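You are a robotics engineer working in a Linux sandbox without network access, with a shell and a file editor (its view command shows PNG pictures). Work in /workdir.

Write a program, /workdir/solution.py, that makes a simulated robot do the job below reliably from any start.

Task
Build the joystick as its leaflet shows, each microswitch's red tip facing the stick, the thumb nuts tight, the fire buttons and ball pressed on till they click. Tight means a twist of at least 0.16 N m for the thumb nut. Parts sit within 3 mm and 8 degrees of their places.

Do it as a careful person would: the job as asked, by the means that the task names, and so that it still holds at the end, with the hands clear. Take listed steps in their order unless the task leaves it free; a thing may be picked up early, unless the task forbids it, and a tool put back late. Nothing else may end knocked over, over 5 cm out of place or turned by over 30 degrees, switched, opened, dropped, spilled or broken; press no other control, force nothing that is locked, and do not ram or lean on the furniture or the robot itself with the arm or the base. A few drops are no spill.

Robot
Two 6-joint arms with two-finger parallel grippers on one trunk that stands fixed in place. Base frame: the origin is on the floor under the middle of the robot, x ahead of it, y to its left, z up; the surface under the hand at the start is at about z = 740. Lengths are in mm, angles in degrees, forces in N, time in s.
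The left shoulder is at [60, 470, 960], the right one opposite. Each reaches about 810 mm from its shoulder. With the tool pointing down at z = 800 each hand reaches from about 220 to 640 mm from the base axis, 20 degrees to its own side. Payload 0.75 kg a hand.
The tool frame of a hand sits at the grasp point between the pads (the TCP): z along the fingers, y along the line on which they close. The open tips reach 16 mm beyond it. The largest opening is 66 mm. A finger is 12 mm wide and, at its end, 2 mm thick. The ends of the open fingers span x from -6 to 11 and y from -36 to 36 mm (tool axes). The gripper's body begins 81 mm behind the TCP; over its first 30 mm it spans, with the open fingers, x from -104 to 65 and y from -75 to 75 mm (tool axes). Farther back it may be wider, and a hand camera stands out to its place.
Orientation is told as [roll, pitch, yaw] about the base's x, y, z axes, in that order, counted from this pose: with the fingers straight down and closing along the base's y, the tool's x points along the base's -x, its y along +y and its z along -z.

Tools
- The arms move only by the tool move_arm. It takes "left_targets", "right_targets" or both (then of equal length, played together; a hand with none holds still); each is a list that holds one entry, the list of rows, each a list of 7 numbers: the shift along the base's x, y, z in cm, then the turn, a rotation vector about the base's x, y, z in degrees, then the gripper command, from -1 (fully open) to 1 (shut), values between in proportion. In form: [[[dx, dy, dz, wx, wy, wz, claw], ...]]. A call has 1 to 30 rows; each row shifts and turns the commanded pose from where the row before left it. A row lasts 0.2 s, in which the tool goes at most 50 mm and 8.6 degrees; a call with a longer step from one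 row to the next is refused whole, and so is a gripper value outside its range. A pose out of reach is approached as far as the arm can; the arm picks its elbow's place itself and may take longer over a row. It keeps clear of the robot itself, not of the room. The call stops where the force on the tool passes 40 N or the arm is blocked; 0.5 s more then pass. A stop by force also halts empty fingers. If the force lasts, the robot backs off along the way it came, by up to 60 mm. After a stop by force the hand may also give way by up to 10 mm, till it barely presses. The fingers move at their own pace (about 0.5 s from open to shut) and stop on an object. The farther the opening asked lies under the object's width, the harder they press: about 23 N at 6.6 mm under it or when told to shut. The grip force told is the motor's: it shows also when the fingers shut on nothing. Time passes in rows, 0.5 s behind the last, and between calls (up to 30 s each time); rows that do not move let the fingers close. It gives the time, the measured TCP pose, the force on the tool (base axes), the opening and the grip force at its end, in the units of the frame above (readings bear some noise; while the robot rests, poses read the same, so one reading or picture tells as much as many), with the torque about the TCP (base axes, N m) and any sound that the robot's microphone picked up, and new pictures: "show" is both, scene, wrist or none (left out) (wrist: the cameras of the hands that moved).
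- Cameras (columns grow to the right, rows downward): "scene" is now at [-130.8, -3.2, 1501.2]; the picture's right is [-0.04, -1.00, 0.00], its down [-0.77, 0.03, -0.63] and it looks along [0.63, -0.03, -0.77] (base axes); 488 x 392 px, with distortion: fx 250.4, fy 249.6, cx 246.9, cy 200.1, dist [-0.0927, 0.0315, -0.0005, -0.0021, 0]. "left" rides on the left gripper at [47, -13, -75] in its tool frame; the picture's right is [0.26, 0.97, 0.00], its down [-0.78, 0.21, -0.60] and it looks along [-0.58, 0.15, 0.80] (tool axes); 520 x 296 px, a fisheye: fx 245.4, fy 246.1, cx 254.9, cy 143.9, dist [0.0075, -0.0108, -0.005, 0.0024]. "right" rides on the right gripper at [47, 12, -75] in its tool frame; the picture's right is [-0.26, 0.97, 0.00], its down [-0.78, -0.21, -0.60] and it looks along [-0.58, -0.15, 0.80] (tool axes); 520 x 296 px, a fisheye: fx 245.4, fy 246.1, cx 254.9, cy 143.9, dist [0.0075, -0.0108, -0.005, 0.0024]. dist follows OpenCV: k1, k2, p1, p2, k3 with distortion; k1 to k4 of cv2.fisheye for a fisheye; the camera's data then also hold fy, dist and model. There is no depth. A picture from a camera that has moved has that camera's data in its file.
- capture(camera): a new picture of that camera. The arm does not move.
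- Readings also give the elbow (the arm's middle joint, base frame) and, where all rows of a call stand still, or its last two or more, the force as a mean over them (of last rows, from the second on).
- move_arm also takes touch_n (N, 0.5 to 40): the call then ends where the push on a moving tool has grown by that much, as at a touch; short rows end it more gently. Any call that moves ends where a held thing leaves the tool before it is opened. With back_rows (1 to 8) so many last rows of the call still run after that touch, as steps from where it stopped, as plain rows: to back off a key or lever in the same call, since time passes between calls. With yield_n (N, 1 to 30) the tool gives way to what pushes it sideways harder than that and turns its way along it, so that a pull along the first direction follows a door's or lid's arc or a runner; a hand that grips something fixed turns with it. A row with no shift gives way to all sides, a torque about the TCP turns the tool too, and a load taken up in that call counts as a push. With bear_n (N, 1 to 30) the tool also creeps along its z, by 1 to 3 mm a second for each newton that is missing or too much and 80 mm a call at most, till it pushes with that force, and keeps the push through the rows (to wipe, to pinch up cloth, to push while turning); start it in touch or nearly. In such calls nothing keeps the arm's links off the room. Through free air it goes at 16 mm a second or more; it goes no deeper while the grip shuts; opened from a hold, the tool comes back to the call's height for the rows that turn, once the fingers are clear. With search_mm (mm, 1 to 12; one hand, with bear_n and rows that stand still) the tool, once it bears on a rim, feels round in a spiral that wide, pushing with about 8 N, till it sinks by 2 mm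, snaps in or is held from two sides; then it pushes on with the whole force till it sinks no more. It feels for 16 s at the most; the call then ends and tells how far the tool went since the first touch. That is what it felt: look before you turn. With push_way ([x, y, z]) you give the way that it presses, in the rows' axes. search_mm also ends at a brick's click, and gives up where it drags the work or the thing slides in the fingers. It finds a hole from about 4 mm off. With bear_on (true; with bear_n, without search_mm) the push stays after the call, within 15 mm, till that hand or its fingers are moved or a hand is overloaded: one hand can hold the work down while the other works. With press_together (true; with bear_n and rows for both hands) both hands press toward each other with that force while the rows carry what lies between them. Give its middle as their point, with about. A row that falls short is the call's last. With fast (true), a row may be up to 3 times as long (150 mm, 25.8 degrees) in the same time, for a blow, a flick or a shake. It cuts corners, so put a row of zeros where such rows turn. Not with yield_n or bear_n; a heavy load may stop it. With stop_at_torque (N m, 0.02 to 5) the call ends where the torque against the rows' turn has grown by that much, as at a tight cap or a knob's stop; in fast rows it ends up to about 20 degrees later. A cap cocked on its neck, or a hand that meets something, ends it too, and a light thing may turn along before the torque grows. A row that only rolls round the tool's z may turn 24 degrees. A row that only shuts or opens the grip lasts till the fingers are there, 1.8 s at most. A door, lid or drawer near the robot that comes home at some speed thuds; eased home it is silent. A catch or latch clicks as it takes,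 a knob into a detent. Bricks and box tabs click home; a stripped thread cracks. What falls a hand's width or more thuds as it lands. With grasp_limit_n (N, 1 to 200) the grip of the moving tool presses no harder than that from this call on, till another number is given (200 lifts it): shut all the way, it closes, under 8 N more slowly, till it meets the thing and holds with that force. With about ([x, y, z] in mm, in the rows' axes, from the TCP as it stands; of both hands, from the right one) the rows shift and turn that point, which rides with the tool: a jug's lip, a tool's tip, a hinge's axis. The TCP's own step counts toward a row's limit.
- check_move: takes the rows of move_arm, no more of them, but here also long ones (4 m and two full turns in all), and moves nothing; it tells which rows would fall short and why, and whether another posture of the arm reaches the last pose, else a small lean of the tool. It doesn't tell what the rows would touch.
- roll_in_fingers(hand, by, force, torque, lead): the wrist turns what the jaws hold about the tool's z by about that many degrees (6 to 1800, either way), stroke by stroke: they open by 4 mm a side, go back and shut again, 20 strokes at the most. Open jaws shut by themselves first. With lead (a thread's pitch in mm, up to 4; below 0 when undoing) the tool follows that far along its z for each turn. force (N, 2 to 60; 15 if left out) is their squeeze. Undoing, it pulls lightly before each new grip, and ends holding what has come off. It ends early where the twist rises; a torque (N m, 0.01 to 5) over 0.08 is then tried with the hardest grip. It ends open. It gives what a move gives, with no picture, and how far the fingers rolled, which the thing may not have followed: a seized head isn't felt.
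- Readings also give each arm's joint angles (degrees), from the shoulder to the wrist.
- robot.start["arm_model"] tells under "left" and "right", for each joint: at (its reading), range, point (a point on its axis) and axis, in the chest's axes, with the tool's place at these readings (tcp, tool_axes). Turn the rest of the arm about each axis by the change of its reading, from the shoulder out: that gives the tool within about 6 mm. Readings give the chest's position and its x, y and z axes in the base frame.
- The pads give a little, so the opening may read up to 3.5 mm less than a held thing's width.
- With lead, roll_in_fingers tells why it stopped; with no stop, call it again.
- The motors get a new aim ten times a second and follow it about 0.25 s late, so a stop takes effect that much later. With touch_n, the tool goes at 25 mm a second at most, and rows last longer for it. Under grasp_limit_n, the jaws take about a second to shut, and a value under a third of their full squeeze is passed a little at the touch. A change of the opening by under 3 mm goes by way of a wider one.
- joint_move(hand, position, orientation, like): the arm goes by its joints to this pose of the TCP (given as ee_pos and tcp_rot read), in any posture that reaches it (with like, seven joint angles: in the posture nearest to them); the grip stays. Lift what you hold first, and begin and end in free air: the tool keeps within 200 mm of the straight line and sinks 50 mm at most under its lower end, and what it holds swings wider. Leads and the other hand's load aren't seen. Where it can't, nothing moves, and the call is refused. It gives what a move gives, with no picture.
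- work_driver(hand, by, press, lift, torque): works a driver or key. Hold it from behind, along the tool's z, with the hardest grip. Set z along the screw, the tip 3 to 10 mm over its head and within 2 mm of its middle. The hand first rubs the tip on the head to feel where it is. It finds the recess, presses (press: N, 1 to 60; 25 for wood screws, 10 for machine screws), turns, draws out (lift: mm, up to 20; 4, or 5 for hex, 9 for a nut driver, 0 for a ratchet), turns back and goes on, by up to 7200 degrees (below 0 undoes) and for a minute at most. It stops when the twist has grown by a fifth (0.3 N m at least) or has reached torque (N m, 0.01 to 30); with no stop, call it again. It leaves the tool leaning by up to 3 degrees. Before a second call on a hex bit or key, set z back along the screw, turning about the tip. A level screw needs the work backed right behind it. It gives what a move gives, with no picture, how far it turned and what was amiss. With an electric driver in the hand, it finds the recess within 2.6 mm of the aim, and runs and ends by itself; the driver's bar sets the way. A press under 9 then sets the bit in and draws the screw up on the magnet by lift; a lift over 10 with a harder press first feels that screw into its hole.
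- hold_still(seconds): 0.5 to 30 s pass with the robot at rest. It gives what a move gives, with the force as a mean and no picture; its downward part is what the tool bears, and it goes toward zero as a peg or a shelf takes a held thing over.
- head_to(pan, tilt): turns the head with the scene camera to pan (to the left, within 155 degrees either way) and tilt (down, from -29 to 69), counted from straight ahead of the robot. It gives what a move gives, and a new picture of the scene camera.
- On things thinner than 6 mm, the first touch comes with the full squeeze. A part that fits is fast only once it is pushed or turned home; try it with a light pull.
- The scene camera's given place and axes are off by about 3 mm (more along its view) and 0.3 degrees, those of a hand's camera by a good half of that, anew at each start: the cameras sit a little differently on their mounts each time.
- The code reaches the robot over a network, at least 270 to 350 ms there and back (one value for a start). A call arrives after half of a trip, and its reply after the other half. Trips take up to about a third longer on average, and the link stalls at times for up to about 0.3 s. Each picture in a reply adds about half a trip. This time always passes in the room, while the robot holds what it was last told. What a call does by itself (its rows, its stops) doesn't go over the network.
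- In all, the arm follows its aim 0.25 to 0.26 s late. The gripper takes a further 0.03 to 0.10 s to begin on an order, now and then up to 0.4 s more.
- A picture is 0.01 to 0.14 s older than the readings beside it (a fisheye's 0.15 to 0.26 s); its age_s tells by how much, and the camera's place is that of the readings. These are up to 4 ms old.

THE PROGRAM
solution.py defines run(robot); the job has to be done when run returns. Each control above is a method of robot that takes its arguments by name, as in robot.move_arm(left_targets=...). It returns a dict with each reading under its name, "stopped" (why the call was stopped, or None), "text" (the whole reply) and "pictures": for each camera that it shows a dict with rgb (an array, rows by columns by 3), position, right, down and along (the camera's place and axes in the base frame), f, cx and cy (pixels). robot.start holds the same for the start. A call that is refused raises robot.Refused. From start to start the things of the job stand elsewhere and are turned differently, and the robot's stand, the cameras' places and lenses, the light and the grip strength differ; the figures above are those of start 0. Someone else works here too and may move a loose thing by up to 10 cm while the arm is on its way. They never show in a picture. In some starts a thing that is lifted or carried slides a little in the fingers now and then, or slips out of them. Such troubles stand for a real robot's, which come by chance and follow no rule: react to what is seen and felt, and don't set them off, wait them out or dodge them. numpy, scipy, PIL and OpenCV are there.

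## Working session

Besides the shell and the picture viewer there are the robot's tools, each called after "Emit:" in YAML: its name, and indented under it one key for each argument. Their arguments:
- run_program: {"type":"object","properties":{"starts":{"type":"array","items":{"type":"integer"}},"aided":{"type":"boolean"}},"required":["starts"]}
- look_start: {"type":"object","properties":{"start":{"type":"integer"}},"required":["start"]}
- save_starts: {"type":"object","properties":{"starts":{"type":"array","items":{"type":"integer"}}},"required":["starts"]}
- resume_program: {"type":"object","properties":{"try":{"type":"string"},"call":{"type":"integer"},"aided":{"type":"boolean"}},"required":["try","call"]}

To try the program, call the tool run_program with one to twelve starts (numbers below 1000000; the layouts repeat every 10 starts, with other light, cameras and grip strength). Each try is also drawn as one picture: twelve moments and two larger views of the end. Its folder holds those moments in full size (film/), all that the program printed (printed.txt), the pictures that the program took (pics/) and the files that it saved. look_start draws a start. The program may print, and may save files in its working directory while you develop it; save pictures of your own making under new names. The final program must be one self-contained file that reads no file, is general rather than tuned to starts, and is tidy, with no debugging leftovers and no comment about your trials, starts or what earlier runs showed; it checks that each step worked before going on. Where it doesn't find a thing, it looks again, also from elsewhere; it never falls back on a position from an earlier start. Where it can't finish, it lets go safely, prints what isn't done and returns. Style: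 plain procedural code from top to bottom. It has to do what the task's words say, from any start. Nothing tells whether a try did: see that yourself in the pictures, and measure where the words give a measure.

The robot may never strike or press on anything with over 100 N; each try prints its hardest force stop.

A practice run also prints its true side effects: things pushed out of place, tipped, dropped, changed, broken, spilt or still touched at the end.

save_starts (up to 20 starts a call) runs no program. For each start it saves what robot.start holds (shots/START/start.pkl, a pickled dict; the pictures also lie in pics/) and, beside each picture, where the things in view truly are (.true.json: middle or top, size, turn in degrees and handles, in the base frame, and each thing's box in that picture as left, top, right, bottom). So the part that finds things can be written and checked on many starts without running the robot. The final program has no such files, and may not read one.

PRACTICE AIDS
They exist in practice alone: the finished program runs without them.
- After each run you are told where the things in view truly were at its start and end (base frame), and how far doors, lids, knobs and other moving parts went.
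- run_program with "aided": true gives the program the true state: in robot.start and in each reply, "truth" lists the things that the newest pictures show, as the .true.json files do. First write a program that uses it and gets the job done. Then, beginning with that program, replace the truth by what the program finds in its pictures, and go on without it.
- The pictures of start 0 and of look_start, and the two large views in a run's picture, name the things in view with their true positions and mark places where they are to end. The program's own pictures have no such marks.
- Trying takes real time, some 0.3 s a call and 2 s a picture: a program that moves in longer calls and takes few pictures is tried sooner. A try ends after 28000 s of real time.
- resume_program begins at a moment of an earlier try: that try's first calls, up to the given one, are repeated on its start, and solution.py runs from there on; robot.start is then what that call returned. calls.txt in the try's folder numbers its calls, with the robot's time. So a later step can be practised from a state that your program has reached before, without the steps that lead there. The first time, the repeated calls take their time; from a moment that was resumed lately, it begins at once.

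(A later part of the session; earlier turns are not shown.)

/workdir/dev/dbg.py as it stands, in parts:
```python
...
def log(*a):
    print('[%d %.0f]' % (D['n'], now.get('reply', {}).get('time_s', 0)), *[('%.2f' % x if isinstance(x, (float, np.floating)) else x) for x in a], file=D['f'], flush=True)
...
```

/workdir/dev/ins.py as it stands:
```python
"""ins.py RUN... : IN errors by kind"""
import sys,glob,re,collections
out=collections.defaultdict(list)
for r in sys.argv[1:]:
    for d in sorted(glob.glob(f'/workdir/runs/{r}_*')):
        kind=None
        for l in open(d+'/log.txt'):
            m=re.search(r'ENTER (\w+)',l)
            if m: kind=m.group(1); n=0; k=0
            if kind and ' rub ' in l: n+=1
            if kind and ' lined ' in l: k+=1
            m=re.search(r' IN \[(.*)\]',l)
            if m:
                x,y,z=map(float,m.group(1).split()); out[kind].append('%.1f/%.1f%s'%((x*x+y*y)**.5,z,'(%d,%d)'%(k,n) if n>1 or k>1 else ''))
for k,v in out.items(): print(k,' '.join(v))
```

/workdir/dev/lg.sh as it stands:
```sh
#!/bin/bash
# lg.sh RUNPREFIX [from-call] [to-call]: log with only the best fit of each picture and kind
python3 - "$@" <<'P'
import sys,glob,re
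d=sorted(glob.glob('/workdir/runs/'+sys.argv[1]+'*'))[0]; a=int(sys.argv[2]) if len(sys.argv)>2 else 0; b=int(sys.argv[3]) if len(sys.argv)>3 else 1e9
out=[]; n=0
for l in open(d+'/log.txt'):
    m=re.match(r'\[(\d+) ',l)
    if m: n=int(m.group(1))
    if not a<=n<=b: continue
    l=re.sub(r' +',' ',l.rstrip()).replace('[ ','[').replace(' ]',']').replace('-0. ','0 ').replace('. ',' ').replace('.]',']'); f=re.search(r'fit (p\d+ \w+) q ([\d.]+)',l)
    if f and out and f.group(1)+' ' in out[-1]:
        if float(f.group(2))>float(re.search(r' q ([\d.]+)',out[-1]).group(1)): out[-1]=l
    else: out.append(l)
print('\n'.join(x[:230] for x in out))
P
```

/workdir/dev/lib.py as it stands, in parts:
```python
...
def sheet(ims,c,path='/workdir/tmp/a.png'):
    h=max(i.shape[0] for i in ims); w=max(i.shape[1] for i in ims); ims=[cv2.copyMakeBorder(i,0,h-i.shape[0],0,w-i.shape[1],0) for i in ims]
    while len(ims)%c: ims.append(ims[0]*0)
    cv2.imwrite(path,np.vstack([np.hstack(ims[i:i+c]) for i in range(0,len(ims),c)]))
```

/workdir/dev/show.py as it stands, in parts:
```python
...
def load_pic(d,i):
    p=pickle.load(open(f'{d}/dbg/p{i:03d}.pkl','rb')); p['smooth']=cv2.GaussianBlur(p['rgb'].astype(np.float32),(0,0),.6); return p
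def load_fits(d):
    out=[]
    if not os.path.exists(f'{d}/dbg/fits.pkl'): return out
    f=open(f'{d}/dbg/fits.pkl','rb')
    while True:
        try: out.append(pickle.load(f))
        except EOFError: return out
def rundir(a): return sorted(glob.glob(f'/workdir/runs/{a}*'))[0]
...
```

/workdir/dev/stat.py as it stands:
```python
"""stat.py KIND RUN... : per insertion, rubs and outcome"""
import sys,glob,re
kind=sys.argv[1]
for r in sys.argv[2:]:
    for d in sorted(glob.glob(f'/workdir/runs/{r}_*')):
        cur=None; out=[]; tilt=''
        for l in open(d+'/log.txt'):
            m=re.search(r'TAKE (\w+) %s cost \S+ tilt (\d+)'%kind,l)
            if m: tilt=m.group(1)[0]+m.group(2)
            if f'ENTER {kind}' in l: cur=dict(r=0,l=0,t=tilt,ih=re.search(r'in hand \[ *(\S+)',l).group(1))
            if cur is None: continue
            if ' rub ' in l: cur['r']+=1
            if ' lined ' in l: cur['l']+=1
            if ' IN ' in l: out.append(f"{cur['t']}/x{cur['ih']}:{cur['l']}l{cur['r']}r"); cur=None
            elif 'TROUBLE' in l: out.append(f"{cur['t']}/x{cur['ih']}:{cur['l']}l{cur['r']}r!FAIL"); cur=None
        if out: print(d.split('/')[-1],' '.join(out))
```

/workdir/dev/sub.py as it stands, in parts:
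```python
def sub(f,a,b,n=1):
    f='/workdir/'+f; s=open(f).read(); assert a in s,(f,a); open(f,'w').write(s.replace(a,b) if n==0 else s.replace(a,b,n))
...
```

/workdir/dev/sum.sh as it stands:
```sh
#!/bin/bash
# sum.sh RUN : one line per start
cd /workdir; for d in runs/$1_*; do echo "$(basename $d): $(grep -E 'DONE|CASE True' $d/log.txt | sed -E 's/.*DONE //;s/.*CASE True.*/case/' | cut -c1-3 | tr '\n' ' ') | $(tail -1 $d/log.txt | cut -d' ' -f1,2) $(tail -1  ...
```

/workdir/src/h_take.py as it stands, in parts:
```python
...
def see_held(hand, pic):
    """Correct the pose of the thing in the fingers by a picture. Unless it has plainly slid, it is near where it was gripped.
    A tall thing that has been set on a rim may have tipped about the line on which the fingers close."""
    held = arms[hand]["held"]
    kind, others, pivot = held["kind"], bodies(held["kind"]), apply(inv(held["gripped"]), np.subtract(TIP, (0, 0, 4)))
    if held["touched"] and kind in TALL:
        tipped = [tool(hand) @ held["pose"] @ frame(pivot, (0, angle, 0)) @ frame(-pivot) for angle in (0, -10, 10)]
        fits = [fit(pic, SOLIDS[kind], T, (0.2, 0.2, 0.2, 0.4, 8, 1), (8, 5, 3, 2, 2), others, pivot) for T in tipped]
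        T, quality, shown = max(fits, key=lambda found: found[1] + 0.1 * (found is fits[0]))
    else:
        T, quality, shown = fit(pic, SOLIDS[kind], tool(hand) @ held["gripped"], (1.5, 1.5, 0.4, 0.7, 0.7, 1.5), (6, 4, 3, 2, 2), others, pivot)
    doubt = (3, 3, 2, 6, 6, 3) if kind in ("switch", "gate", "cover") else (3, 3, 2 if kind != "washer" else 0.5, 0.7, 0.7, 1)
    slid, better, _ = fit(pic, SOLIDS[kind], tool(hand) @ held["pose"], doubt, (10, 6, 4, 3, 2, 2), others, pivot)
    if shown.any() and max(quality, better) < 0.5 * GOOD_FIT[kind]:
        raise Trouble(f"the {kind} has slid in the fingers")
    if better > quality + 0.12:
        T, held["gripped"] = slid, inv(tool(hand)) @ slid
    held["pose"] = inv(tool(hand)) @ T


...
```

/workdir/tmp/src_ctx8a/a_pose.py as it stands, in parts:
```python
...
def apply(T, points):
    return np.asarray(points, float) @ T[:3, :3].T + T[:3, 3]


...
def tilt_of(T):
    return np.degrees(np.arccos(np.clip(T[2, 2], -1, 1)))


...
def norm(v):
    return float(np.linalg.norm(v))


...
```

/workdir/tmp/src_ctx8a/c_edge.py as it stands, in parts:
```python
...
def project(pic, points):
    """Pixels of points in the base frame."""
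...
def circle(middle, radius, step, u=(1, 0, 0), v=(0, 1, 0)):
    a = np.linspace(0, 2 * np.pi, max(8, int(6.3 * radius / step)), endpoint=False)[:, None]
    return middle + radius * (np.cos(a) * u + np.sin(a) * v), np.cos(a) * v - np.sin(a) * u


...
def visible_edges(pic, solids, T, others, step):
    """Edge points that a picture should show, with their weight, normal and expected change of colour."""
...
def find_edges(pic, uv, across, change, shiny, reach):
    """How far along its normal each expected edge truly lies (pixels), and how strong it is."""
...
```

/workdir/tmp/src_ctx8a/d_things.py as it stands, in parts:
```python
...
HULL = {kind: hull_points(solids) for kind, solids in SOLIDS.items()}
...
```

```bash
cd /workdir/dev && python3 - <<'P'
from sub import *
sub('src/h_take.py','''(3, 3, 2 if kind != "washer" else 0.5, 0.7, 0.7, 1)''','''(3, 3, 0.5 if kind in ("shaft", "washer") else 2, 0.7, 0.7, 1)''')
P
cd .. && ./build.sh dev/dbg.py dev/x2.py dev/e50.py; cd dev; nproc; OMP_NUM_THREADS=1 timeout 550 python3 sim.py 0 60 2>&1 | cut -c1-200 | tail -30
```

```text
2
ok 60 of 60 moves 3.9 256s
```

Emit:
run_program:
  starts: [3,6,7,11,14,16,17,20,23,25,28,29]
  aided: true

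```text
start 3: the program ran to its end; ended at 1356 s after 543 calls; force stops 0; side effects: none; picture: runs/044_start3/film.png
truly, at the start (base frame, mm): joystick case middle [364.0, -24.0, 765.0], turned 123.0 degrees; centring bush middle [587.0, 78.0, 746.0], turned 170.0 degrees; microswitch middle [702.0, 300.0, 745.0], turned 24.0 degrees; microswitch middle [377.0, 155.0, 745.0], turned 82.0 degrees; microswitch middle [401.0, 231.0, 745.0], turned -179.0 degrees; microswitch middle [475.0, 304.0, 745.0], turned 56.0 degrees; stick shaft middle [536.0, 191.0, 788.0], turned -65.0 degrees; gate plate middle [500.0, 174.0, 761.0], turned -65.0 degrees; joystick cover middle [653.0, -160.0, 747.0], turned -88.0 degrees; dust washer middle [519.0, 36.0, 745.0], turned 33.0 degrees; thumb nut middle [578.0, -335.0, 747.0], turned 5.0 degrees; fire button middle [447.0, -415.0, 754.0], turned -102.0 degrees; thumb nut middle [666.0, -326.0, 747.0], turned 146.0 degrees; fire button middle [516.0, -48.0, 754.0], turned 130.0 degrees; ball top middle [362.0, -205.0, 756.0], turned -72.0 degrees; parts rest middle [516.0, 181.0, 749.0], turned -65.0 degrees
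truly, at the end (base frame, mm): joystick case middle [281.0, -30.0, 765.0], turned -90.0 degrees; microswitch middle [702.0, 300.0, 745.0], turned 24.0 degrees; microswitch middle [377.0, 155.0, 745.0], turned 82.0 degrees; microswitch middle [401.0, 231.0, 745.0], turned -179.0 degrees; microswitch middle [475.0, 304.0, 745.0], turned 56.0 degrees; gate plate middle [499.0, 174.0, 761.0], turned -65.0 degrees; joystick cover middle [281.0, -31.0, 787.0], turned -90.0 degrees; dust washer middle [519.0, 36.0, 745.0], turned 33.0 degrees; thumb nut middle [578.0, -335.0, 747.0], turned 5.0 degrees; fire button middle [310.0, -76.0, 790.0], turned 125.0 degrees; thumb nut middle [666.0, -326.0, 747.0], turned 146.0 degrees; fire button middle [254.0, -75.0, 781.0], turned -65.0 degrees; ball top middle [362.0, -205.0, 756.0], turned -72.0 degrees; eight keycap middle [480.0, -468.0, 746.0], turned -105.0 degrees; plus keycap middle [483.0, -522.0, 746.0], turned -68.0 degrees; five keycap middle [483.0, -577.0, 746.0], turned -65.0 degrees
Trying again, as the button is not on its seat.
Trying again, as no button is to be seen.
Trying again, as no button is to be seen.
Trying again, as no button is to be seen.

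start 6: the program ran to its end; ended at 786 s after 322 calls; force stops 0; side effects: none; picture: runs/044_start6/film.png
truly, at the start (base frame, mm): joystick case middle [608.0, -92.0, 765.0], turned 28.0 degrees; centring bush middle [438.0, -89.0, 746.0], turned 87.0 degrees; microswitch middle [561.0, 100.0, 745.0], turned -73.0 degrees; microswitch middle [428.0, 270.0, 745.0], turned -77.0 degrees; microswitch middle [512.0, 156.0, 745.0], turned -124.0 degrees; microswitch middle [367.0, -30.0, 745.0], turned 55.0 degrees; stick shaft middle [667.0, 123.0, 788.0], turned -93.0 degrees; gate plate middle [627.0, 125.0, 761.0], turned -93.0 degrees; joystick cover middle [620.0, -360.0, 747.0], turned 106.0 degrees; dust washer middle [406.0, -277.0, 745.0], turned -160.0 degrees; thumb nut middle [499.0, -315.0, 747.0], turned -80.0 degrees; fire button middle [404.0, -147.0, 754.0], turned 120.0 degrees; thumb nut middle [314.0, -347.0, 747.0], turned -160.0 degrees; fire button middle [495.0, -446.0, 754.0], turned 13.0 degrees; ball top middle [454.0, 34.0, 756.0], turned 158.0 degrees; parts rest middle [645.0, 124.0, 749.0], turned -93.0 degrees
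truly, at the end (base frame, mm): joystick case middle [267.0, -37.0, 765.0], turned -90.0 degrees; centring bush middle [267.0, -18.0, 754.0], turned -123.0 degrees; microswitch middle [428.0, 270.0, 745.0], turned -77.0 degrees; microswitch middle [512.0, 156.0, 745.0], turned -124.0 degrees; microswitch middle [367.0, -30.0, 745.0], turned 55.0 degrees; stick shaft middle [268.0, -18.0, 788.0], turned 138.0 degrees; gate plate middle [627.0, 126.0, 761.0], turned -92.0 degrees; joystick cover middle [267.0, -36.0, 787.0], turned -90.0 degrees; dust washer middle [406.0, -277.0, 745.0], turned -160.0 degrees; fire button middle [240.0, -80.0, 781.0], turned 164.0 degrees; thumb nut middle [314.0, -347.0, 747.0], turned -160.0 degrees; fire button middle [294.0, -80.0, 781.0], turned -123.0 degrees; ball top middle [454.0, 34.0, 756.0], turned 158.0 degrees; eight keycap middle [480.0, -518.0, 746.0], turned -105.0 degrees; plus keycap middle [483.0, -572.0, 746.0], turned -68.0 degrees; five keycap middle [483.0, -627.0, 746.0], turned -65.0 degrees
Trying again, as the button is not where it was.

start 7: the program ran to its end; ended at 786 s after 309 calls; force stops 0; side effects: none; picture: runs/044_start7/film.png
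truly, at the start (base frame, mm): joystick case middle [577.0, 145.0, 765.0], turned 173.0 degrees; centring bush middle [339.0, 157.0, 746.0], turned -175.0 degrees; microswitch middle [487.0, 415.0, 745.0], turned -98.0 degrees; microswitch middle [474.0, 262.0, 745.0], turned 101.0 degrees; microswitch middle [415.0, 303.0, 745.0], turned 86.0 degrees; microswitch middle [340.0, 358.0, 745.0], turned -131.0 degrees; stick shaft middle [657.0, 336.0, 788.0], turned -93.0 degrees; gate plate middle [617.0, 337.0, 761.0], turned -93.0 degrees; joystick cover middle [622.0, -100.0, 747.0], turned -88.0 degrees; dust washer middle [466.0, -83.0, 745.0], turned 61.0 degrees; thumb nut middle [567.0, 26.0, 747.0], turned -58.0 degrees; fire button middle [354.0, -220.0, 754.0], turned 50.0 degrees; thumb nut middle [495.0, -237.0, 747.0], turned 53.0 degrees; fire button middle [512.0, 41.0, 754.0], turned 50.0 degrees; ball top middle [415.0, -146.0, 756.0], turned -162.0 degrees; eight keycap middle [480.0, -318.0, 746.0], turned -105.0 degrees
truly, at the end (base frame, mm): joystick case middle [282.0, -32.0, 765.0], turned -91.0 degrees; microswitch middle [487.0, 415.0, 745.0], turned -98.0 degrees; microswitch middle [415.0, 303.0, 745.0], turned 86.0 degrees; microswitch middle [340.0, 358.0, 745.0], turned -131.0 degrees; stick shaft middle [282.0, -15.0, 788.0], turned 86.0 degrees; gate plate middle [618.0, 338.0, 761.0], turned -93.0 degrees; joystick cover middle [282.0, -32.0, 787.0], turned -91.0 degrees; dust washer middle [466.0, -83.0, 745.0], turned 61.0 degrees; fire button middle [307.0, -77.0, 781.0], turned -132.0 degrees; thumb nut middle [495.0, -237.0, 747.0], turned 53.0 degrees; fire button middle [254.0, -76.0, 781.0], turned 66.0 degrees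; ball top middle [415.0, -146.0, 756.0], turned -162.0 degrees; four keycap middle [481.0, -480.0, 746.0], turned -85.0 degrees; five keycap middle [483.0, -427.0, 746.0], turned -65.0 degrees; equals keycap middle [539.0, -477.0, 746.0], turned -77.0 degrees; three keycap middle [534.0, -427.0, 746.0], turned -112.0 degrees

start 11: the program ran to its end; ended at 866 s after 343 calls; force stops 0; side effects: none; picture: runs/044_start11/film.png
truly, at the start (base frame, mm): joystick case middle [567.0, -64.0, 765.0], turned -91.0 degrees; centring bush middle [639.0, 96.0, 746.0], turned 145.0 degrees; microswitch middle [463.0, 126.0, 745.0], turned 128.0 degrees; microswitch middle [377.0, 292.0, 745.0], turned 54.0 degrees; microswitch middle [593.0, 326.0, 745.0], turned -151.0 degrees; microswitch middle [492.0, 202.0, 745.0], turned -105.0 degrees; stick shaft middle [683.0, 220.0, 788.0], turned -91.0 degrees; gate plate middle [643.0, 220.0, 761.0], turned -91.0 degrees; joystick cover middle [626.0, -324.0, 747.0], turned 83.0 degrees; dust washer middle [378.0, -209.0, 745.0], turned -57.0 degrees; thumb nut middle [444.0, -160.0, 747.0], turned 15.0 degrees; fire button middle [389.0, 77.0, 754.0], turned 179.0 degrees; thumb nut middle [461.0, -253.0, 747.0], turned -122.0 degrees; fire button middle [461.0, -44.0, 754.0], turned 121.0 degrees; ball top middle [298.0, -218.0, 756.0], turned 115.0 degrees; eight keycap middle [480.0, -468.0, 746.0], turned -105.0 degrees
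truly, at the end (base frame, mm): joystick case middle [278.0, -30.0, 765.0], turned -90.0 degrees; microswitch middle [463.0, 126.0, 745.0], turned 128.0 degrees; microswitch middle [377.0, 292.0, 745.0], turned 54.0 degrees; microswitch middle [593.0, 326.0, 745.0], turned -151.0 degrees; microswitch middle [492.0, 202.0, 745.0], turned -105.0 degrees; stick shaft middle [278.0, -11.0, 788.0], turned 129.0 degrees; gate plate middle [644.0, 220.0, 761.0], turned -91.0 degrees; joystick cover middle [277.0, -30.0, 787.0], turned -90.0 degrees; dust washer middle [378.0, -209.0, 745.0], turned -57.0 degrees; thumb nut middle [397.0, -283.0, 747.0], turned -165.0 degrees; fire button middle [250.0, -75.0, 781.0], turned 178.0 degrees; thumb nut middle [461.0, -253.0, 747.0], turned -122.0 degrees; fire button middle [304.0, -74.0, 781.0], turned 152.0 degrees; ball top middle [298.0, -218.0, 756.0], turned 115.0 degrees; eight keycap middle [480.0, -468.0, 746.0], turned -105.0 degrees; plus keycap middle [483.0, -522.0, 746.0], turned -68.0 degrees

start 14: the program ran to its end; ended at 851 s after 343 calls; force stops 1, the hardest at 40 N; side effects: none; picture: runs/044_start14/film.png
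truly, at the start (base frame, mm): joystick case middle [549.0, -72.0, 765.0], turned -112.0 degrees; centring bush middle [334.0, 83.0, 746.0], turned -176.0 degrees; microswitch middle [427.0, 150.0, 745.0], turned 68.0 degrees; microswitch middle [403.0, 2.0, 745.0], turned 9.0 degrees; microswitch middle [507.0, 259.0, 745.0], turned 102.0 degrees; stick shaft middle [572.0, 149.0, 788.0], turned -69.0 degrees; gate plate middle [535.0, 135.0, 761.0], turned -69.0 degrees; joystick cover middle [607.0, -359.0, 747.0], turned 79.0 degrees; dust washer middle [677.0, -187.0, 745.0], turned -141.0 degrees; thumb nut middle [408.0, -408.0, 747.0], turned 142.0 degrees; fire button middle [493.0, -294.0, 754.0], turned 4.0 degrees; thumb nut middle [431.0, 67.0, 747.0], turned 138.0 degrees; fire button middle [519.0, -214.0, 754.0], turned 140.0 degrees; ball top middle [416.0, -87.0, 756.0], turned -75.0 degrees
truly, at the end (base frame, mm): joystick case middle [281.0, -49.0, 765.0], turned -104.0 degrees; centring bush middle [285.0, -32.0, 754.0], turned -74.0 degrees; microswitch middle [427.0, 150.0, 745.0], turned 68.0 degrees; microswitch middle [366.0, 148.0, 745.0], turned -1.0 degrees; microswitch middle [507.0, 259.0, 745.0], turned 102.0 degrees; microswitch middle [641.0, 162.0, 745.0], turned 9.0 degrees; stick shaft middle [285.0, -32.0, 788.0], turned -157.0 degrees; gate plate middle [535.0, 135.0, 761.0], turned -69.0 degrees; joystick cover middle [280.0, -50.0, 787.0], turned -104.0 degrees; dust washer middle [677.0, -187.0, 745.0], turned -141.0 degrees; thumb nut middle [408.0, -408.0, 747.0], turned 142.0 degrees; fire button middle [295.0, -99.0, 781.0], turned -161.0 degrees; thumb nut middle [431.0, 67.0, 747.0], turned 138.0 degrees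; fire button middle [243.0, -86.0, 781.0], turned -28.0 degrees; ball top middle [345.0, -274.0, 756.0], turned 105.0 degrees; eight keycap middle [480.0, -518.0, 746.0], turned -105.0 degrees

start 16: the program ran to its end; ended at 853 s after 337 calls; force stops 0; side effects: none; picture: runs/044_start16/film.png
truly, at the start (base frame, mm): joystick case middle [608.0, -92.0, 765.0], turned 28.0 degrees; centring bush middle [438.0, -89.0, 746.0], turned 87.0 degrees; microswitch middle [561.0, 100.0, 745.0], turned -73.0 degrees; microswitch middle [428.0, 270.0, 745.0], turned -77.0 degrees; microswitch middle [512.0, 156.0, 745.0], turned -124.0 degrees; microswitch middle [367.0, -30.0, 745.0], turned 55.0 degrees; stick shaft middle [667.0, 123.0, 788.0], turned -93.0 degrees; gate plate middle [627.0, 125.0, 761.0], turned -93.0 degrees; joystick cover middle [620.0, -360.0, 747.0], turned 106.0 degrees; dust washer middle [406.0, -277.0, 745.0], turned -160.0 degrees; thumb nut middle [499.0, -315.0, 747.0], turned -80.0 degrees; fire button middle [404.0, -147.0, 754.0], turned 120.0 degrees; thumb nut middle [314.0, -347.0, 747.0], turned -160.0 degrees; fire button middle [495.0, -446.0, 754.0], turned 13.0 degrees; ball top middle [454.0, 34.0, 756.0], turned 158.0 degrees; eight keycap middle [480.0, -518.0, 746.0], turned -105.0 degrees
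truly, at the end (base frame, mm): joystick case middle [275.0, -39.0, 765.0], turned -90.0 degrees; centring bush middle [275.0, -22.0, 754.0], turned 15.0 degrees; microswitch middle [561.0, 100.0, 745.0], turned -73.0 degrees; microswitch middle [428.0, 270.0, 745.0], turned -77.0 degrees; microswitch middle [512.0, 156.0, 745.0], turned -124.0 degrees; microswitch middle [403.0, 101.0, 745.0], turned -1.0 degrees; stick shaft middle [275.0, -22.0, 788.0], turned 135.0 degrees; gate plate middle [624.0, 127.0, 761.0], turned -92.0 degrees; joystick cover middle [274.0, -38.0, 787.0], turned -90.0 degrees; dust washer middle [399.0, -281.0, 745.0], turned -163.0 degrees; thumb nut middle [499.0, -315.0, 747.0], turned -80.0 degrees; fire button middle [247.0, -82.0, 781.0], turned -61.0 degrees; thumb nut middle [314.0, -347.0, 747.0], turned -160.0 degrees; fire button middle [301.0, -83.0, 781.0], turned -134.0 degrees; ball top middle [454.0, 34.0, 756.0], turned 158.0 degrees; eight keycap middle [480.0, -518.0, 746.0], turned -105.0 degrees

start 17: the program ran to its end; ended at 753 s after 310 calls; force stops 0; side effects: none; picture: runs/044_start17/film.png
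truly, at the start (base frame, mm): joystick case middle [577.0, 145.0, 765.0], turned 173.0 degrees; centring bush middle [339.0, 157.0, 746.0], turned -175.0 degrees; microswitch middle [487.0, 415.0, 745.0], turned -98.0 degrees; microswitch middle [474.0, 262.0, 745.0], turned 101.0 degrees; microswitch middle [415.0, 303.0, 745.0], turned 86.0 degrees; microswitch middle [340.0, 358.0, 745.0], turned -131.0 degrees; stick shaft middle [657.0, 336.0, 788.0], turned -93.0 degrees; gate plate middle [617.0, 337.0, 761.0], turned -93.0 degrees; joystick cover middle [622.0, -100.0, 747.0], turned -88.0 degrees; dust washer middle [466.0, -83.0, 745.0], turned 61.0 degrees; thumb nut middle [567.0, 26.0, 747.0], turned -58.0 degrees; fire button middle [354.0, -220.0, 754.0], turned 50.0 degrees; thumb nut middle [495.0, -237.0, 747.0], turned 53.0 degrees; fire button middle [512.0, 41.0, 754.0], turned 50.0 degrees; ball top middle [415.0, -146.0, 756.0], turned -162.0 degrees; parts rest middle [635.0, 337.0, 749.0], turned -93.0 degrees
truly, at the end (base frame, mm): joystick case middle [284.0, -35.0, 765.0], turned -91.0 degrees; microswitch middle [487.0, 415.0, 745.0], turned -98.0 degrees; microswitch middle [474.0, 262.0, 745.0], turned 101.0 degrees; microswitch middle [415.0, 303.0, 745.0], turned 86.0 degrees; microswitch middle [340.0, 358.0, 745.0], turned -131.0 degrees; stick shaft middle [285.0, -18.0, 788.0], turned 89.0 degrees; gate plate middle [617.0, 337.0, 761.0], turned -93.0 degrees; joystick cover middle [285.0, -36.0, 787.0], turned -91.0 degrees; dust washer middle [466.0, -83.0, 745.0], turned 61.0 degrees; thumb nut middle [567.0, 26.0, 747.0], turned -58.0 degrees; fire button middle [311.0, -80.0, 781.0], turned -85.0 degrees; thumb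 nut middle [495.0, -237.0, 747.0], turned 53.0 degrees; fire button middle [257.0, -79.0, 781.0], turned 66.0 degrees; ball top middle [415.0, -146.0, 756.0], turned -162.0 degrees; four keycap middle [481.0, -480.0, 746.0], turned -85.0 degrees; five keycap middle [483.0, -427.0, 746.0], turned -65.0 degrees
Trying again, as the cover is not where it was.
Trying again, as the fingers did not get down to the cover.

start 20: the program ran to its end; ended at 717 s after 282 calls; force stops 0; side effects: none; picture: runs/044_start20/film.png
truly, at the start (base frame, mm): joystick case middle [365.0, 152.0, 765.0], turned -120.0 degrees; centring bush middle [506.0, 42.0, 746.0], turned 173.0 degrees; microswitch middle [373.0, -44.0, 745.0], turned 110.0 degrees; microswitch middle [449.0, 321.0, 745.0], turned -61.0 degrees; microswitch middle [587.0, 475.0, 745.0], turned -64.0 degrees; microswitch middle [633.0, 53.0, 745.0], turned -82.0 degrees; stick shaft middle [671.0, 302.0, 788.0], turned -79.0 degrees; gate plate middle [632.0, 294.0, 761.0], turned -79.0 degrees; joystick cover middle [618.0, -105.0, 747.0], turned -92.0 degrees; dust washer middle [436.0, -190.0, 745.0], turned -69.0 degrees; thumb nut middle [536.0, 89.0, 747.0], turned 77.0 degrees; fire button middle [675.0, 188.0, 754.0], turned -32.0 degrees; thumb nut middle [451.0, -60.0, 747.0], turned 41.0 degrees; fire button middle [583.0, 193.0, 754.0], turned 83.0 degrees; ball top middle [351.0, -150.0, 756.0], turned 14.0 degrees; parts rest middle [649.0, 298.0, 749.0], turned -79.0 degrees
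truly, at the end (base frame, mm): joystick case middle [270.0, 3.0, 765.0], turned 89.0 degrees; microswitch middle [373.0, -44.0, 745.0], turned 110.0 degrees; microswitch middle [449.0, 321.0, 745.0], turned -61.0 degrees; microswitch middle [587.0, 475.0, 745.0], turned -64.0 degrees; microswitch middle [633.0, 53.0, 745.0], turned -82.0 degrees; stick shaft middle [270.0, -16.0, 788.0], turned 109.0 degrees; gate plate middle [633.0, 295.0, 761.0], turned -79.0 degrees; joystick cover middle [269.0, 3.0, 787.0], turned 89.0 degrees; dust washer middle [436.0, -190.0, 745.0], turned -69.0 degrees; thumb nut middle [536.0, 89.0, 747.0], turned 77.0 degrees; fire button middle [242.0, 47.0, 781.0], turned -17.0 degrees; thumb nut middle [451.0, -60.0, 747.0], turned 41.0 degrees; fire button middle [296.0, 47.0, 781.0], turned 138.0 degrees; ball top middle [351.0, -150.0, 756.0], turned 14.0 degrees; four keycap middle [481.0, -480.0, 746.0], turned -85.0 degrees; five keycap middle [483.0, -427.0, 746.0], turned -65.0 degrees

start 23: the program ran to its end; ended at 855 s after 357 calls; force stops 0; side effects: none; picture: runs/044_start23/film.png
truly, at the start (base frame, mm): joystick case middle [364.0, -24.0, 765.0], turned 123.0 degrees; centring bush middle [587.0, 78.0, 746.0], turned 170.0 degrees; microswitch middle [702.0, 300.0, 745.0], turned 24.0 degrees; microswitch middle [377.0, 156.0, 745.0], turned 82.0 degrees; microswitch middle [401.0, 231.0, 745.0], turned -179.0 degrees; microswitch middle [475.0, 304.0, 745.0], turned 56.0 degrees; stick shaft middle [536.0, 191.0, 788.0], turned -65.0 degrees; gate plate middle [500.0, 174.0, 761.0], turned -65.0 degrees; joystick cover middle [653.0, -160.0, 747.0], turned -88.0 degrees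; dust washer middle [519.0, 37.0, 745.0], turned 33.0 degrees; thumb nut middle [578.0, -335.0, 747.0], turned 5.0 degrees; fire button middle [447.0, -415.0, 754.0], turned -102.0 degrees; thumb nut middle [666.0, -326.0, 747.0], turned 146.0 degrees; fire button middle [516.0, -47.0, 754.0], turned 131.0 degrees; ball top middle [362.0, -205.0, 756.0], turned -72.0 degrees; parts rest middle [516.0, 182.0, 749.0], turned -65.0 degrees
truly, at the end (base frame, mm): joystick case middle [281.0, -30.0, 765.0], turned -89.0 degrees; centring bush middle [281.0, -13.0, 754.0], turned 150.0 degrees; microswitch middle [702.0, 300.0, 745.0], turned 24.0 degrees; microswitch middle [377.0, 156.0, 745.0], turned 82.0 degrees; microswitch middle [401.0, 231.0, 745.0], turned -179.0 degrees; microswitch middle [475.0, 304.0, 745.0], turned 56.0 degrees; stick shaft middle [282.0, -13.0, 788.0], turned -74.0 degrees; gate plate middle [501.0, 174.0, 761.0], turned -65.0 degrees; joystick cover middle [280.0, -31.0, 787.0], turned -89.0 degrees; dust washer middle [519.0, 37.0, 745.0], turned 33.0 degrees; thumb nut middle [578.0, -335.0, 747.0], turned 5.0 degrees; fire button middle [308.0, -74.0, 781.0], turned 123.0 degrees; thumb nut middle [666.0, -326.0, 747.0], turned 146.0 degrees; fire button middle [254.0, -75.0, 781.0], turned -64.0 degrees; ball top middle [362.0, -205.0, 756.0], turned -72.0 degrees; eight keycap middle [481.0, -468.0, 746.0], turned -105.0 degrees

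start 25: the program ran to its end; ended at 1485 s after 576 calls; force stops 0; side effects: none; picture: runs/044_start25/film.png
truly, at the start (base frame, mm): joystick case middle [475.0, 161.0, 765.0], turned 92.0 degrees; centring bush middle [356.0, 251.0, 746.0], turned -17.0 degrees; microswitch middle [441.0, 431.0, 745.0], turned -75.0 degrees; microswitch middle [361.0, 62.0, 745.0], turned 153.0 degrees; microswitch middle [457.0, 309.0, 745.0], turned 46.0 degrees; microswitch middle [615.0, 162.0, 745.0], turned -38.0 degrees; stick shaft middle [651.0, 290.0, 788.0], turned -108.0 degrees; gate plate middle [613.0, 302.0, 761.0], turned -108.0 degrees; joystick cover middle [599.0, -120.0, 747.0], turned -86.0 degrees; dust washer middle [337.0, -181.0, 745.0], turned 148.0 degrees; thumb nut middle [478.0, -10.0, 747.0], turned 134.0 degrees; fire button middle [578.0, 84.0, 754.0], turned 176.0 degrees; thumb nut middle [390.0, -12.0, 747.0], turned -96.0 degrees; fire button middle [585.0, 24.0, 754.0], turned -156.0 degrees; ball top middle [319.0, -51.0, 756.0], turned -117.0 degrees; parts rest middle [630.0, 297.0, 749.0], turned -108.0 degrees
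truly, at the end (base frame, mm): joystick case middle [276.0, -34.0, 765.0], turned -90.0 degrees; microswitch middle [441.0, 431.0, 745.0], turned -75.0 degrees; microswitch middle [361.0, 62.0, 745.0], turned 153.0 degrees; microswitch middle [457.0, 309.0, 745.0], turned 46.0 degrees; microswitch middle [615.0, 162.0, 745.0], turned -38.0 degrees; gate plate middle [614.0, 302.0, 761.0], turned -108.0 degrees; joystick cover middle [275.0, -34.0, 787.0], turned -90.0 degrees; dust washer middle [337.0, -181.0, 745.0], turned 148.0 degrees; thumb nut middle [478.0, -10.0, 747.0], turned 134.0 degrees; fire button middle [248.0, -78.0, 781.0], turned -168.0 degrees; thumb nut middle [390.0, -12.0, 747.0], turned -96.0 degrees; fire button middle [476.0, -120.0, 754.0], turned 58.0 degrees; ball top middle [286.0, 151.0, 756.0], turned -27.0 degrees; five keycap middle [483.0, -477.0, 746.0], turned -65.0 degrees; four keycap middle [481.0, -530.0, 746.0], turned -85.0 degrees; plus keycap middle [483.0, -422.0, 746.0], turned -68.0 degrees
Trying again, as the ball did not come up.
Trying again, as the fingers did not get down to the bush.
Trying again, as the cover has slipped out of the fingers.
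Trying again, as the button has slid in the fingers.
Trying again, as no button is to be seen.
Trying again, as no button is to be seen.
Trying again, as the button is not where it was.

start 28: the program ran to its end; ended at 760 s after 316 calls; force stops 0; side effects: none; picture: runs/044_start28/film.png
truly, at the start (base frame, mm): joystick case middle [430.0, 142.0, 765.0], turned 15.0 degrees; centring bush middle [591.0, 205.0, 746.0], turned 50.0 degrees; microswitch middle [646.0, 222.0, 745.0], turned 170.0 degrees; microswitch middle [487.0, 357.0, 745.0], turned -160.0 degrees; microswitch middle [406.0, 322.0, 745.0], turned -109.0 degrees; microswitch middle [418.0, 514.0, 745.0], turned -97.0 degrees; stick shaft middle [640.0, 347.0, 788.0], turned -56.0 degrees; gate plate middle [607.0, 324.0, 761.0], turned -56.0 degrees; joystick cover middle [594.0, -184.0, 747.0], turned -92.0 degrees; dust washer middle [449.0, -224.0, 745.0], turned -133.0 degrees; thumb nut middle [538.0, -27.0, 747.0], turned -54.0 degrees; fire button middle [403.0, -129.0, 754.0], turned 141.0 degrees; thumb nut middle [582.0, 107.0, 747.0], turned -131.0 degrees; fire button middle [375.0, 26.0, 754.0], turned 135.0 degrees; ball top middle [469.0, -141.0, 756.0], turned -98.0 degrees; parts rest middle [622.0, 334.0, 749.0], turned -56.0 degrees
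truly, at the end (base frame, mm): joystick case middle [281.0, -39.0, 765.0], turned -78.0 degrees; microswitch middle [646.0, 222.0, 745.0], turned 170.0 degrees; microswitch middle [487.0, 357.0, 745.0], turned -160.0 degrees; microswitch middle [406.0, 322.0, 745.0], turned -109.0 degrees; microswitch middle [418.0, 514.0, 745.0], turned -97.0 degrees; stick shaft middle [277.0, -21.0, 788.0], turned 88.0 degrees; gate plate middle [608.0, 325.0, 761.0], turned -57.0 degrees; joystick cover middle [281.0, -40.0, 787.0], turned -78.0 degrees; dust washer middle [449.0, -224.0, 745.0], turned -133.0 degrees; thumb nut middle [538.0, -27.0, 747.0], turned -54.0 degrees; fire button middle [316.0, -78.0, 781.0], turned 118.0 degrees; thumb nut middle [582.0, 107.0, 747.0], turned -131.0 degrees; fire button middle [264.0, -89.0, 781.0], turned 101.0 degrees; ball top middle [470.0, -141.0, 756.0], turned -98.0 degrees; four keycap middle [481.0, -479.0, 746.0], turned -85.0 degrees; five keycap middle [483.0, -426.0, 746.0], turned -65.0 degrees
Trying again, as the bush is not where it was.
Trying again, as the button has slipped out of the fingers.

start 29: the program ran to its end; ended at 900 s after 363 calls; force stops 0; side effects: none; picture: runs/044_start29/film.png
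truly, at the start (base frame, mm): joystick case middle [582.0, 62.0, 765.0], turned 179.0 degrees; centring bush middle [490.0, -101.0, 746.0], turned 121.0 degrees; microswitch middle [579.0, 400.0, 745.0], turned 115.0 degrees; microswitch middle [410.0, 271.0, 745.0], turned 172.0 degrees; microswitch middle [439.0, 380.0, 745.0], turned -98.0 degrees; microswitch middle [360.0, 101.0, 745.0], turned 71.0 degrees; stick shaft middle [583.0, 220.0, 788.0], turned -80.0 degrees; gate plate middle [544.0, 213.0, 761.0], turned -80.0 degrees; joystick cover middle [604.0, -254.0, 747.0], turned -95.0 degrees; dust washer middle [497.0, -284.0, 745.0], turned 177.0 degrees; thumb nut middle [297.0, -46.0, 747.0], turned -29.0 degrees; fire button middle [474.0, -171.0, 754.0], turned 67.0 degrees; thumb nut middle [391.0, -287.0, 747.0], turned 106.0 degrees; fire button middle [655.0, -53.0, 754.0], turned 93.0 degrees; ball top middle [432.0, -47.0, 756.0], turned 38.0 degrees; parts rest middle [562.0, 216.0, 749.0], turned -80.0 degrees
truly, at the end (base frame, mm): joystick case middle [287.0, -38.0, 765.0], turned -91.0 degrees; centring bush middle [288.0, -20.0, 754.0], turned 149.0 degrees; microswitch middle [410.0, 271.0, 745.0], turned 172.0 degrees; microswitch middle [439.0, 380.0, 745.0], turned -98.0 degrees; microswitch middle [337.0, 242.0, 745.0], turned 0.0 degrees; stick shaft middle [288.0, -21.0, 788.0], turned 149.0 degrees; gate plate middle [546.0, 214.0, 761.0], turned -79.0 degrees; joystick cover middle [286.0, -38.0, 787.0], turned -91.0 degrees; dust washer middle [497.0, -284.0, 745.0], turned 177.0 degrees; thumb nut middle [287.0, -209.0, 747.0], turned 151.0 degrees; fire button middle [259.0, -82.0, 781.0], turned -112.0 degrees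; thumb nut middle [391.0, -287.0, 747.0], turned 106.0 degrees; fire button middle [313.0, -82.0, 781.0], turned -145.0 degrees; ball top middle [432.0, -47.0, 756.0], turned 38.0 degrees; plus keycap middle [483.0, -472.0, 746.0], turned -68.0 degrees; five keycap middle [483.0, -527.0, 746.0], turned -65.0 degrees
Trying again, as the button is not where it was.
```

```bash
cd /workdir; dev/sum.sh 044 8 | cut -c1-150; python3 dev/stat.py shaft 044; python3 dev/stat.py button 044; python3 dev/ins.py 044 | grep "shaft\|button"
```

```text
044_start11: cas bus sha cov but but  | [343 866] 
     [159 434] WEDGED 6
     [186 497] TAKE BACK
     [209 544] TAKE BACK
044_start14: cas bus sha cov but but  | [343 851] 
     [144 394] WEDGED 6
     [168 445] TAKE BACK
     [205 523] TAKE BACK
044_start16: cas bus sha cov but but  | [337 853] 
     [137 388] WEDGED 9
     [166 454] TAKE BACK
     [199 524] TAKE BACK
044_start17: cas bus sha cov but but  | [310 753] Trying again, as the fingers did not get down to the cover.
     [137 357] TAKE BACK
     [167 417] TAKE BACK
     [207 512] TROUBLE the cover is not where it was @ take < fetch
     [222 552] TROUBLE the fingers did not get down to the cover @ take < fetch
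044_start20: cas bus sha cov but but  | [282 717] 
     [106 292] WEDGED 6
     [134 350] TAKE BACK
     [163 421] TAKE BACK
044_start23: cas bus sha cov but but  | [357 855] 
     [144 368] TAKE BACK
     [176 430] TAKE BACK
044_start25: cas bus sha cov but  | [576 1485] Trying again, as the button is not where it was.
     [47 129] TROUBLE the ball did not come up @ grip < take < shift < clear_away < bring_case < get_ready < persist
     [112 305] TROUBLE the fingers did not get down to the bush @ take < fetch
     [139 361] WEDGED 6
     [166 421] TAKE BACK
     [200 491] TAKE BACK
     [242 585] TROUBLE the cover has slipped out of the fingers @ lose_thing < drive < drive < step_to < step_to < travel < put_in
     [245 593] LANDED [([596.0, -119.0, 747.0], -87.0, 0)]
     [319 774] TROUBLE the button has slid in the fingers @ see_held < see_held < push_in < enter < put_in
044_start28: cas bus sha cov but but  | [316 760] Trying again, as the button has slipped out of the fingers.
     [69 203] TROUBLE the bush is not where it was @ take < fetch
     [117 316] WEDGED 9
     [145 372] TAKE BACK
     [182 446] TAKE BACK
     [278 673] TROUBLE the button has slipped out of the fingers @ lose_thing < drive < drive < step_to < step_to < travel < put_in
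     [280 677] LANDED [([436.0, -133.0, 754.0], -85.0, 0), ([265.0, -87.0, 781.0], 101.0, 0)]
044_start29: cas bus sha cov but but  | [363 900] Trying again, as the button is not where it was.
     [151 414] WEDGED 6
     [175 468] TAKE BACK
     [217 558] TAKE BACK
     [322 806] TROUBLE the button is not where it was @ take < shift < fetch
044_start3: cas bus sha cov but  | [543 1356] Trying again, as no button is to be seen.
     [114 302] WEDGED 6
     [139 352] TAKE BACK
     [180 444] TAKE BACK
     [315 737] TROUBLE the button is not on its seat @ bring_home
     [373 896] TROUBLE no button is to be seen @ find < fetch
     [429 1047] TROUBLE no button is to be seen @ find < fetch
     [487 1203] TROUBLE no button is to be seen @ find < fetch
044_start6: cas bus sha cov but but  | [322 786] Trying again, as the button is not where it was.
     [124 340] WEDGED 6
     [162 427] TAKE BACK
     [192 490] TAKE BACK
     [250 626] TROUBLE the button is not where it was @ take < fetch
044_start7: cas bus sha cov but but  | [309 786] 
     [110 304] WEDGED 6
     [134 358] TAKE BACK
     [169 432] TAKE BACK
044_start11 l32/x-10.9:1l1r l32/x-10.4:1l2r l32/x-10.:2l4r
044_start14 l16/x-4.2:1l0r l16/x-2.8:2l3r l16/x-2.5:2l3r
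044_start16 l40/x-16.4:1l1r l40/x-17.:2l3r l40/x-17.1:2l5r
044_start17 l16/x-3.3:1l1r l16/x-3.4:2l2r l16/x-4.2:2l2r
044_start20 l24/x-6.4:1l0r l24/x-6.9:2l4r l24/x-6.4:2l3r
044_start23 l0/x5.1:1l2r l0/x1.3:2l2r l0/x5.2:5l12r
044_start25 l16/x-3.7:1l1r l16/x-2.9:2l3r l16/x-3.7:1l1r
044_start28 l8/x-0.9:1l0r l8/x-1.3:2l3r l8/x1.2:1l3r
044_start29 l8/x1.1:1l1r l8/x1.5:3l4r l8/x3.:2l3r
044_start3 l0/x5.3:1l0r l0/x3.5:2l5r l0/x5.8:1l2r
044_start6 l40/x-13.7:2l3r l40/x-15.4:2l3r l40/x-16.9:1l2r
044_start7 l16/x-4.3:1l0r l16/x-3.7:2l3r l16/x-3.6:2l6r
044_start11 l8/x1.2:2l3r r0/x3.6:1l2r
044_start14 r0/x3.8:1l1r r0/x3.7:2l5r
044_start16 r0/x4.:1l3r r0/x6.9:1l1r
044_start17 l16/x-2.6:1l0r r0/x4.3:1l1r
044_start20 l8/x1.3:1l1r l24/x-7.2:1l1r
044_start23 r16/x-2.3:2l1r r0/x4.1:2l4r
044_start25 r0/x3.8:1l1r!FAIL l24/x-10.2:1l1r
044_start28 r8/x7.4:1l0r r0/x3.8:1l2r
044_start29 r0/x3.4:2l2r r24/x-7.8:2l3r
044_start3 r16/x-3.2:2l1r r0/x4.2:1l1r
044_start6 r0/x3.7:1l0r r0/x4.2:2l5r
044_start7 l16/x-2.3:2l3r r0/x3.:1l1r
shaft 1.0/0.5 1.8/0.3(1,2) 4.2/3.0(2,4) 1.0/0.5 0.5/0.7(2,3) 0.2/-1.1(2,3) 0.4/0.7 0.6/0.5(2,3) 1.1/3.8(2,5) 0.7/-0.8 1.3/-0.4(2,2) 1.5/1.6(2,2) 0.2/-0.8 0.9/0.2(2,4) 0.7/-0.4(2,3) 0.9/-1.6(1,2) 1.2/1.9(2,2) 0.7/4.3(5,12) 1.4/-1.3 0.9/0.0(2,3) 1.5/-0.0 0.7/-0.8 1.6/0.5(2,3) 2.4/5.9(1,3) 0.3/0.2 0.8/0.2(3,4) 1.3/2.2(2,3) 0.4/-2.6 0.9/3.7(2,5) 1.2/2.1(1,2) 1.7/-0.3(2,3) 1.6/1.0(2,3) 1.8/1.8(1,2) 0.9/0.6 0.9/0.7(2,3) 0.4/-0.8(2,6)
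button 0.3/0.6(2,3) 2.5/-0.2(1,2) 1.2/-1.1 0.9/-1.1(2,5) 1.2/-1.2(1,3) 1.3/-0.7 1.1/-0.2 0.6/0.3 2.5/0.1 2.1/0.1 0.3/-0.4(2,1) 0.6/-1.3(2,4) 2.7/-0.4 0.9/-0.6 1.0/-0.2(1,2) 0.6/-0.5(2,2) 0.8/0.6(2,3) 0.9/-0.0(2,1) 2.9/12.5 1.6/-0.8 1.4/-0.2(2,5) 0.6/0.5(2,3) 1.8/0.5
```

```bash
cd /workdir && python3 - <<'P'
import glob,re
for d in sorted(glob.glob('runs/044_*')):
    out=[]
    for l in open(d+'/log.txt'):
        m=re.search(r'HELD (p\d+) (shaft|button) touched (\w+) tilt (\S+) .*true \[\(\[.*\], \S+, (\d+)\)',l)
        if m and (m[3]=='True' or int(m[5])>3): out.append('%s%s:%.0f/%s'%(m[2][0],m[1][1:],float(m[4]),m[5]))
        if ' IN ' in l and out and out[-1]!='|': out.append('|')
    print(d[9:],' '.join(out))
P
```

```text
start11 s57:9/2 s58:1/11 s59:1/12 | b74:2/2 | b81:5/7 |
start14 s51:1/1 s52:8/1 s53:8/7 | s57:2/1 | b78:6/8 b79:1/3 b80:2/3 b81:3/2 |
start16 s50:1/1 s51:0/1 | s55:1/0 s56:1/0 s57:0/1 s58:1/1 | b73:2/3 b74:1/1 |
start17 s47:1/1 | s51:4/3 |
start20 s44:0/1 s45:1/2 | s49:1/1 |
start23 s42:1/0 | s46:2/1 | s50:0/1 s51:1/1 s52:1/1 s53:1/2 s54:4/2 s55:4/1 s56:4/1 | b69:1/5 b71:21/40 b72:9/18 b73:1/8 | b80:1/1 b81:1/2 b82:1/3 b83:1/2 |
start25 s52:1/2 s53:1/1 | b87:1/2 |
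start28 s48:5/4 s49:2/1 | s53:6/4 s54:2/1 s55:4/1 | b80:3/4 b81:1/2 |
start29 s53:11/1 s54:10/12 s55:1/2 | s60:1/1 | b75:2/1 | b86:2/4 b87:2/3 |
start3 s44:1/1 s45:0/1 s46:0/0 s47:3/2 | b65:10/8 b66:2/1 | b73:3/13 b74:1/19 |
start6 s46:1/1 | s50:1/1 | b78:4/6 b79:1/2 b80:1/1 b81:3/2 b82:3/2 |
start7 s45:1/2 | s49:1/2 s50:1/1 s51:1/1 s52:1/2 | b67:1/2 |
```

```bash
cd /workdir/dev && cat > tip.py <<'P'
"""tip.py KIND w RUN.start:id ... : first three fits"""
from show import *
kind=sys.argv[1]; w=int(sys.argv[2]); ims=[]; s=max(1,200//w)
for a in sys.argv[3:]:
    r,i=a.split(':'); i=int(i); d=rundir(r.replace('.','_start')); p=load_pic(d,i); fs=[f for f in load_fits(d) if f['id']==i and f['kind']==kind][:3]
    u=project(p,apply(fs[0]['guess'],(0,0,min(24,HULL[kind][:,2].mean())))).round().astype(int)
    t=min([t for t in p['truth'] if kind in t['name']],key=lambda t:norm(np.array(t['centre'])-fs[0]['T'][:3,3]))['tilt']
    for f in [None]+fs:
        im=(255*(p['rgb'][:,:,::-1]/255.)**.8).astype(np.uint8); im=cv2.resize(im,None,fx=s,fy=s,interpolation=cv2.INTER_CUBIC)
        e=f and visible_edges(p,f['solids'],f['T'],f['a'][1],1.0)
        if e:
            uv=project(p,apply(f['T'],e[0])); sh,st=find_edges(p,uv,e[2],e[3],e[4],2)
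            for x,h,k,wt in zip(uv,sh,st,e[1]): cv2.circle(im,tuple((((x+.5)*s-.5)*16).round().astype(int)),int(14+18*wt),(255,0,0) if k<=5 else (0,255,0) if abs(h)<.9 else (0,0,255),-1,cv2.LINE_AA,4)
        im=cv2.copyMakeBorder(im,500,500,500,500,0)[500+(u[1]-w)*s:500+(u[1]+w)*s,500+(u[0]-w)*s:500+(u[0]+w)*s][::-1,::-1].copy()
        cv2.putText(im,a+(' q%.2f tilt %.0f'%(f['q'],tilt_of(f['T'])) if f else ' true %d'%t),(3,14),0,.5,(0,255,255),1); ims.append(im)
sheet(ims,4)
P
python3 tip.py shaft 50 044.11:57 044.14:52 044.29:53 044.23:54; cp ../tmp/a.png ../tmp/b.png; cd ..; dev/lg.sh 044_start25 310 322 | cut -c1-170| head -20;  dev/lg.sh 044_start3 290 312 | cut -c1-170 | head -40; cd dev; python3 tip.py button 66 044.3:73 044.3:74 044.23:71 044.25:$(grep -B30 "button has slid" ../runs/044_start25/log.txt | grep -o "fit p[0-9]*" | tail -1 | cut -c6-)
```

```text
[311 754] lined [-2.1 -0.5 21.6] 3
[312 757] at [-1.2 -1.9 18.6] F [1 0 4]
[312 757] rub 1.20
[313 763] at [1.2 -1.4 15.1] F [-1 -3 4]
[314 765] at [-0.5 1.6 12.5] F [4 4 8]
[315 766] at [-1.2 3.2 11] F [5 1 10]
[316 768] at [-0.7 6.8 6.2] F [4 -4 10]
[317 771] at [-1 7.1 5.4] F [5 -2 10]
[318 772] at [-0.7 6.9 5.3] F [4 -1 7]
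[319 774] fit p79 button q 0.22 [253 -77.3 772.2 3.3 -0.2] moved [1.1 0 0 0 -2.4 0]
[319 774] TROUBLE the button has slid in the fingers @ see_held < see_held < push_in < enter < put_in < build_in < persist
[319 774] SURVEY
[321 781] LAY [470 -120 740 0 0]
[291 691] fit p72 button q 0.59 [308.8 -77.1 787.5 0.9 -0.3] moved [-0.4 -0.4 0.4 0.1 -0.5 -0]
[291 691] HELD p72 button touched False tilt 0.86 foot [4.2 -0.4 38.5] true [([309.0, -74.0, 803.0], 122.0, 1)]
[291 691] fit p72 several q 0.56 [280 -33.9 740.4 0.1 -90.1] moved [0 0.4 0.4 -0.1 0 -0.1]
[291 691] INJECT [-3.3 0]
[294 695] lined [-2.2 -0.2 20.8] 3
[295 697] at [0 -1.1 15.5] F [-6 -10 2]
[296 699] at [-1.5 1.7 14.2] F [5 5 9]
[297 700] at [-2.4 3 13.5] F [3 2 12]
[298 701] at [-2 3.1 13.2] F [4 2 9]
[299 702] fit p73 button q 0.42 [304.7 -75.4 783.3 0.7 -0.2] moved [-2 0.7 3.2 -0.4 -0.1 0]
[299 702] HELD p73 button touched True tilt 3.37 foot [3.4 -0.6 38.5] true [([305.0, -73.0, 796.0], 123.0, 13)]
[299 702] rub 1.20
[300 710] at [-0.1 1.6 13.5] F [-5 -8 4]
[301 711] at [-1.5 1.7 13.3] F [-9 -14 4]
[302 713] at [-1.9 2.4 12.6] F [6 6 10]
[303 714] fit p74 button q 0.48 [305.8 -76.3 779.4 1.6 0.1] moved [3.8 -0.1 0.5 -0.1 -7.9 -0]
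[303 714] HELD p74 button touched True tilt 1.01 foot [3.9 -0.7 38.4] true [([305.0, -73.0, 796.0], 122.0, 19)]
[303 714] IN [-1.6 2.4 12.5]
[304 716] BEAR 6 [6.1 6.9 9.9] [41.8 32 59.7] clicks 0
[305 718] BEAR 11 [1.1 -1.2 9.2] [44.9 35.5 55.4] clicks 0
[306 720] BEAR 16 [2.9 1.7 20] [44.6 37 53.8] clicks 0
[307 723] BEAR 21 [-4.3 -7.4 25.8] [45.1 37.6 52.9] clicks 0
[308 726] BEAR 26 [5.1 5 28.8] [46.6 38 50.5] clicks 0
[311 731] CHECKPOINT home_button_311
```

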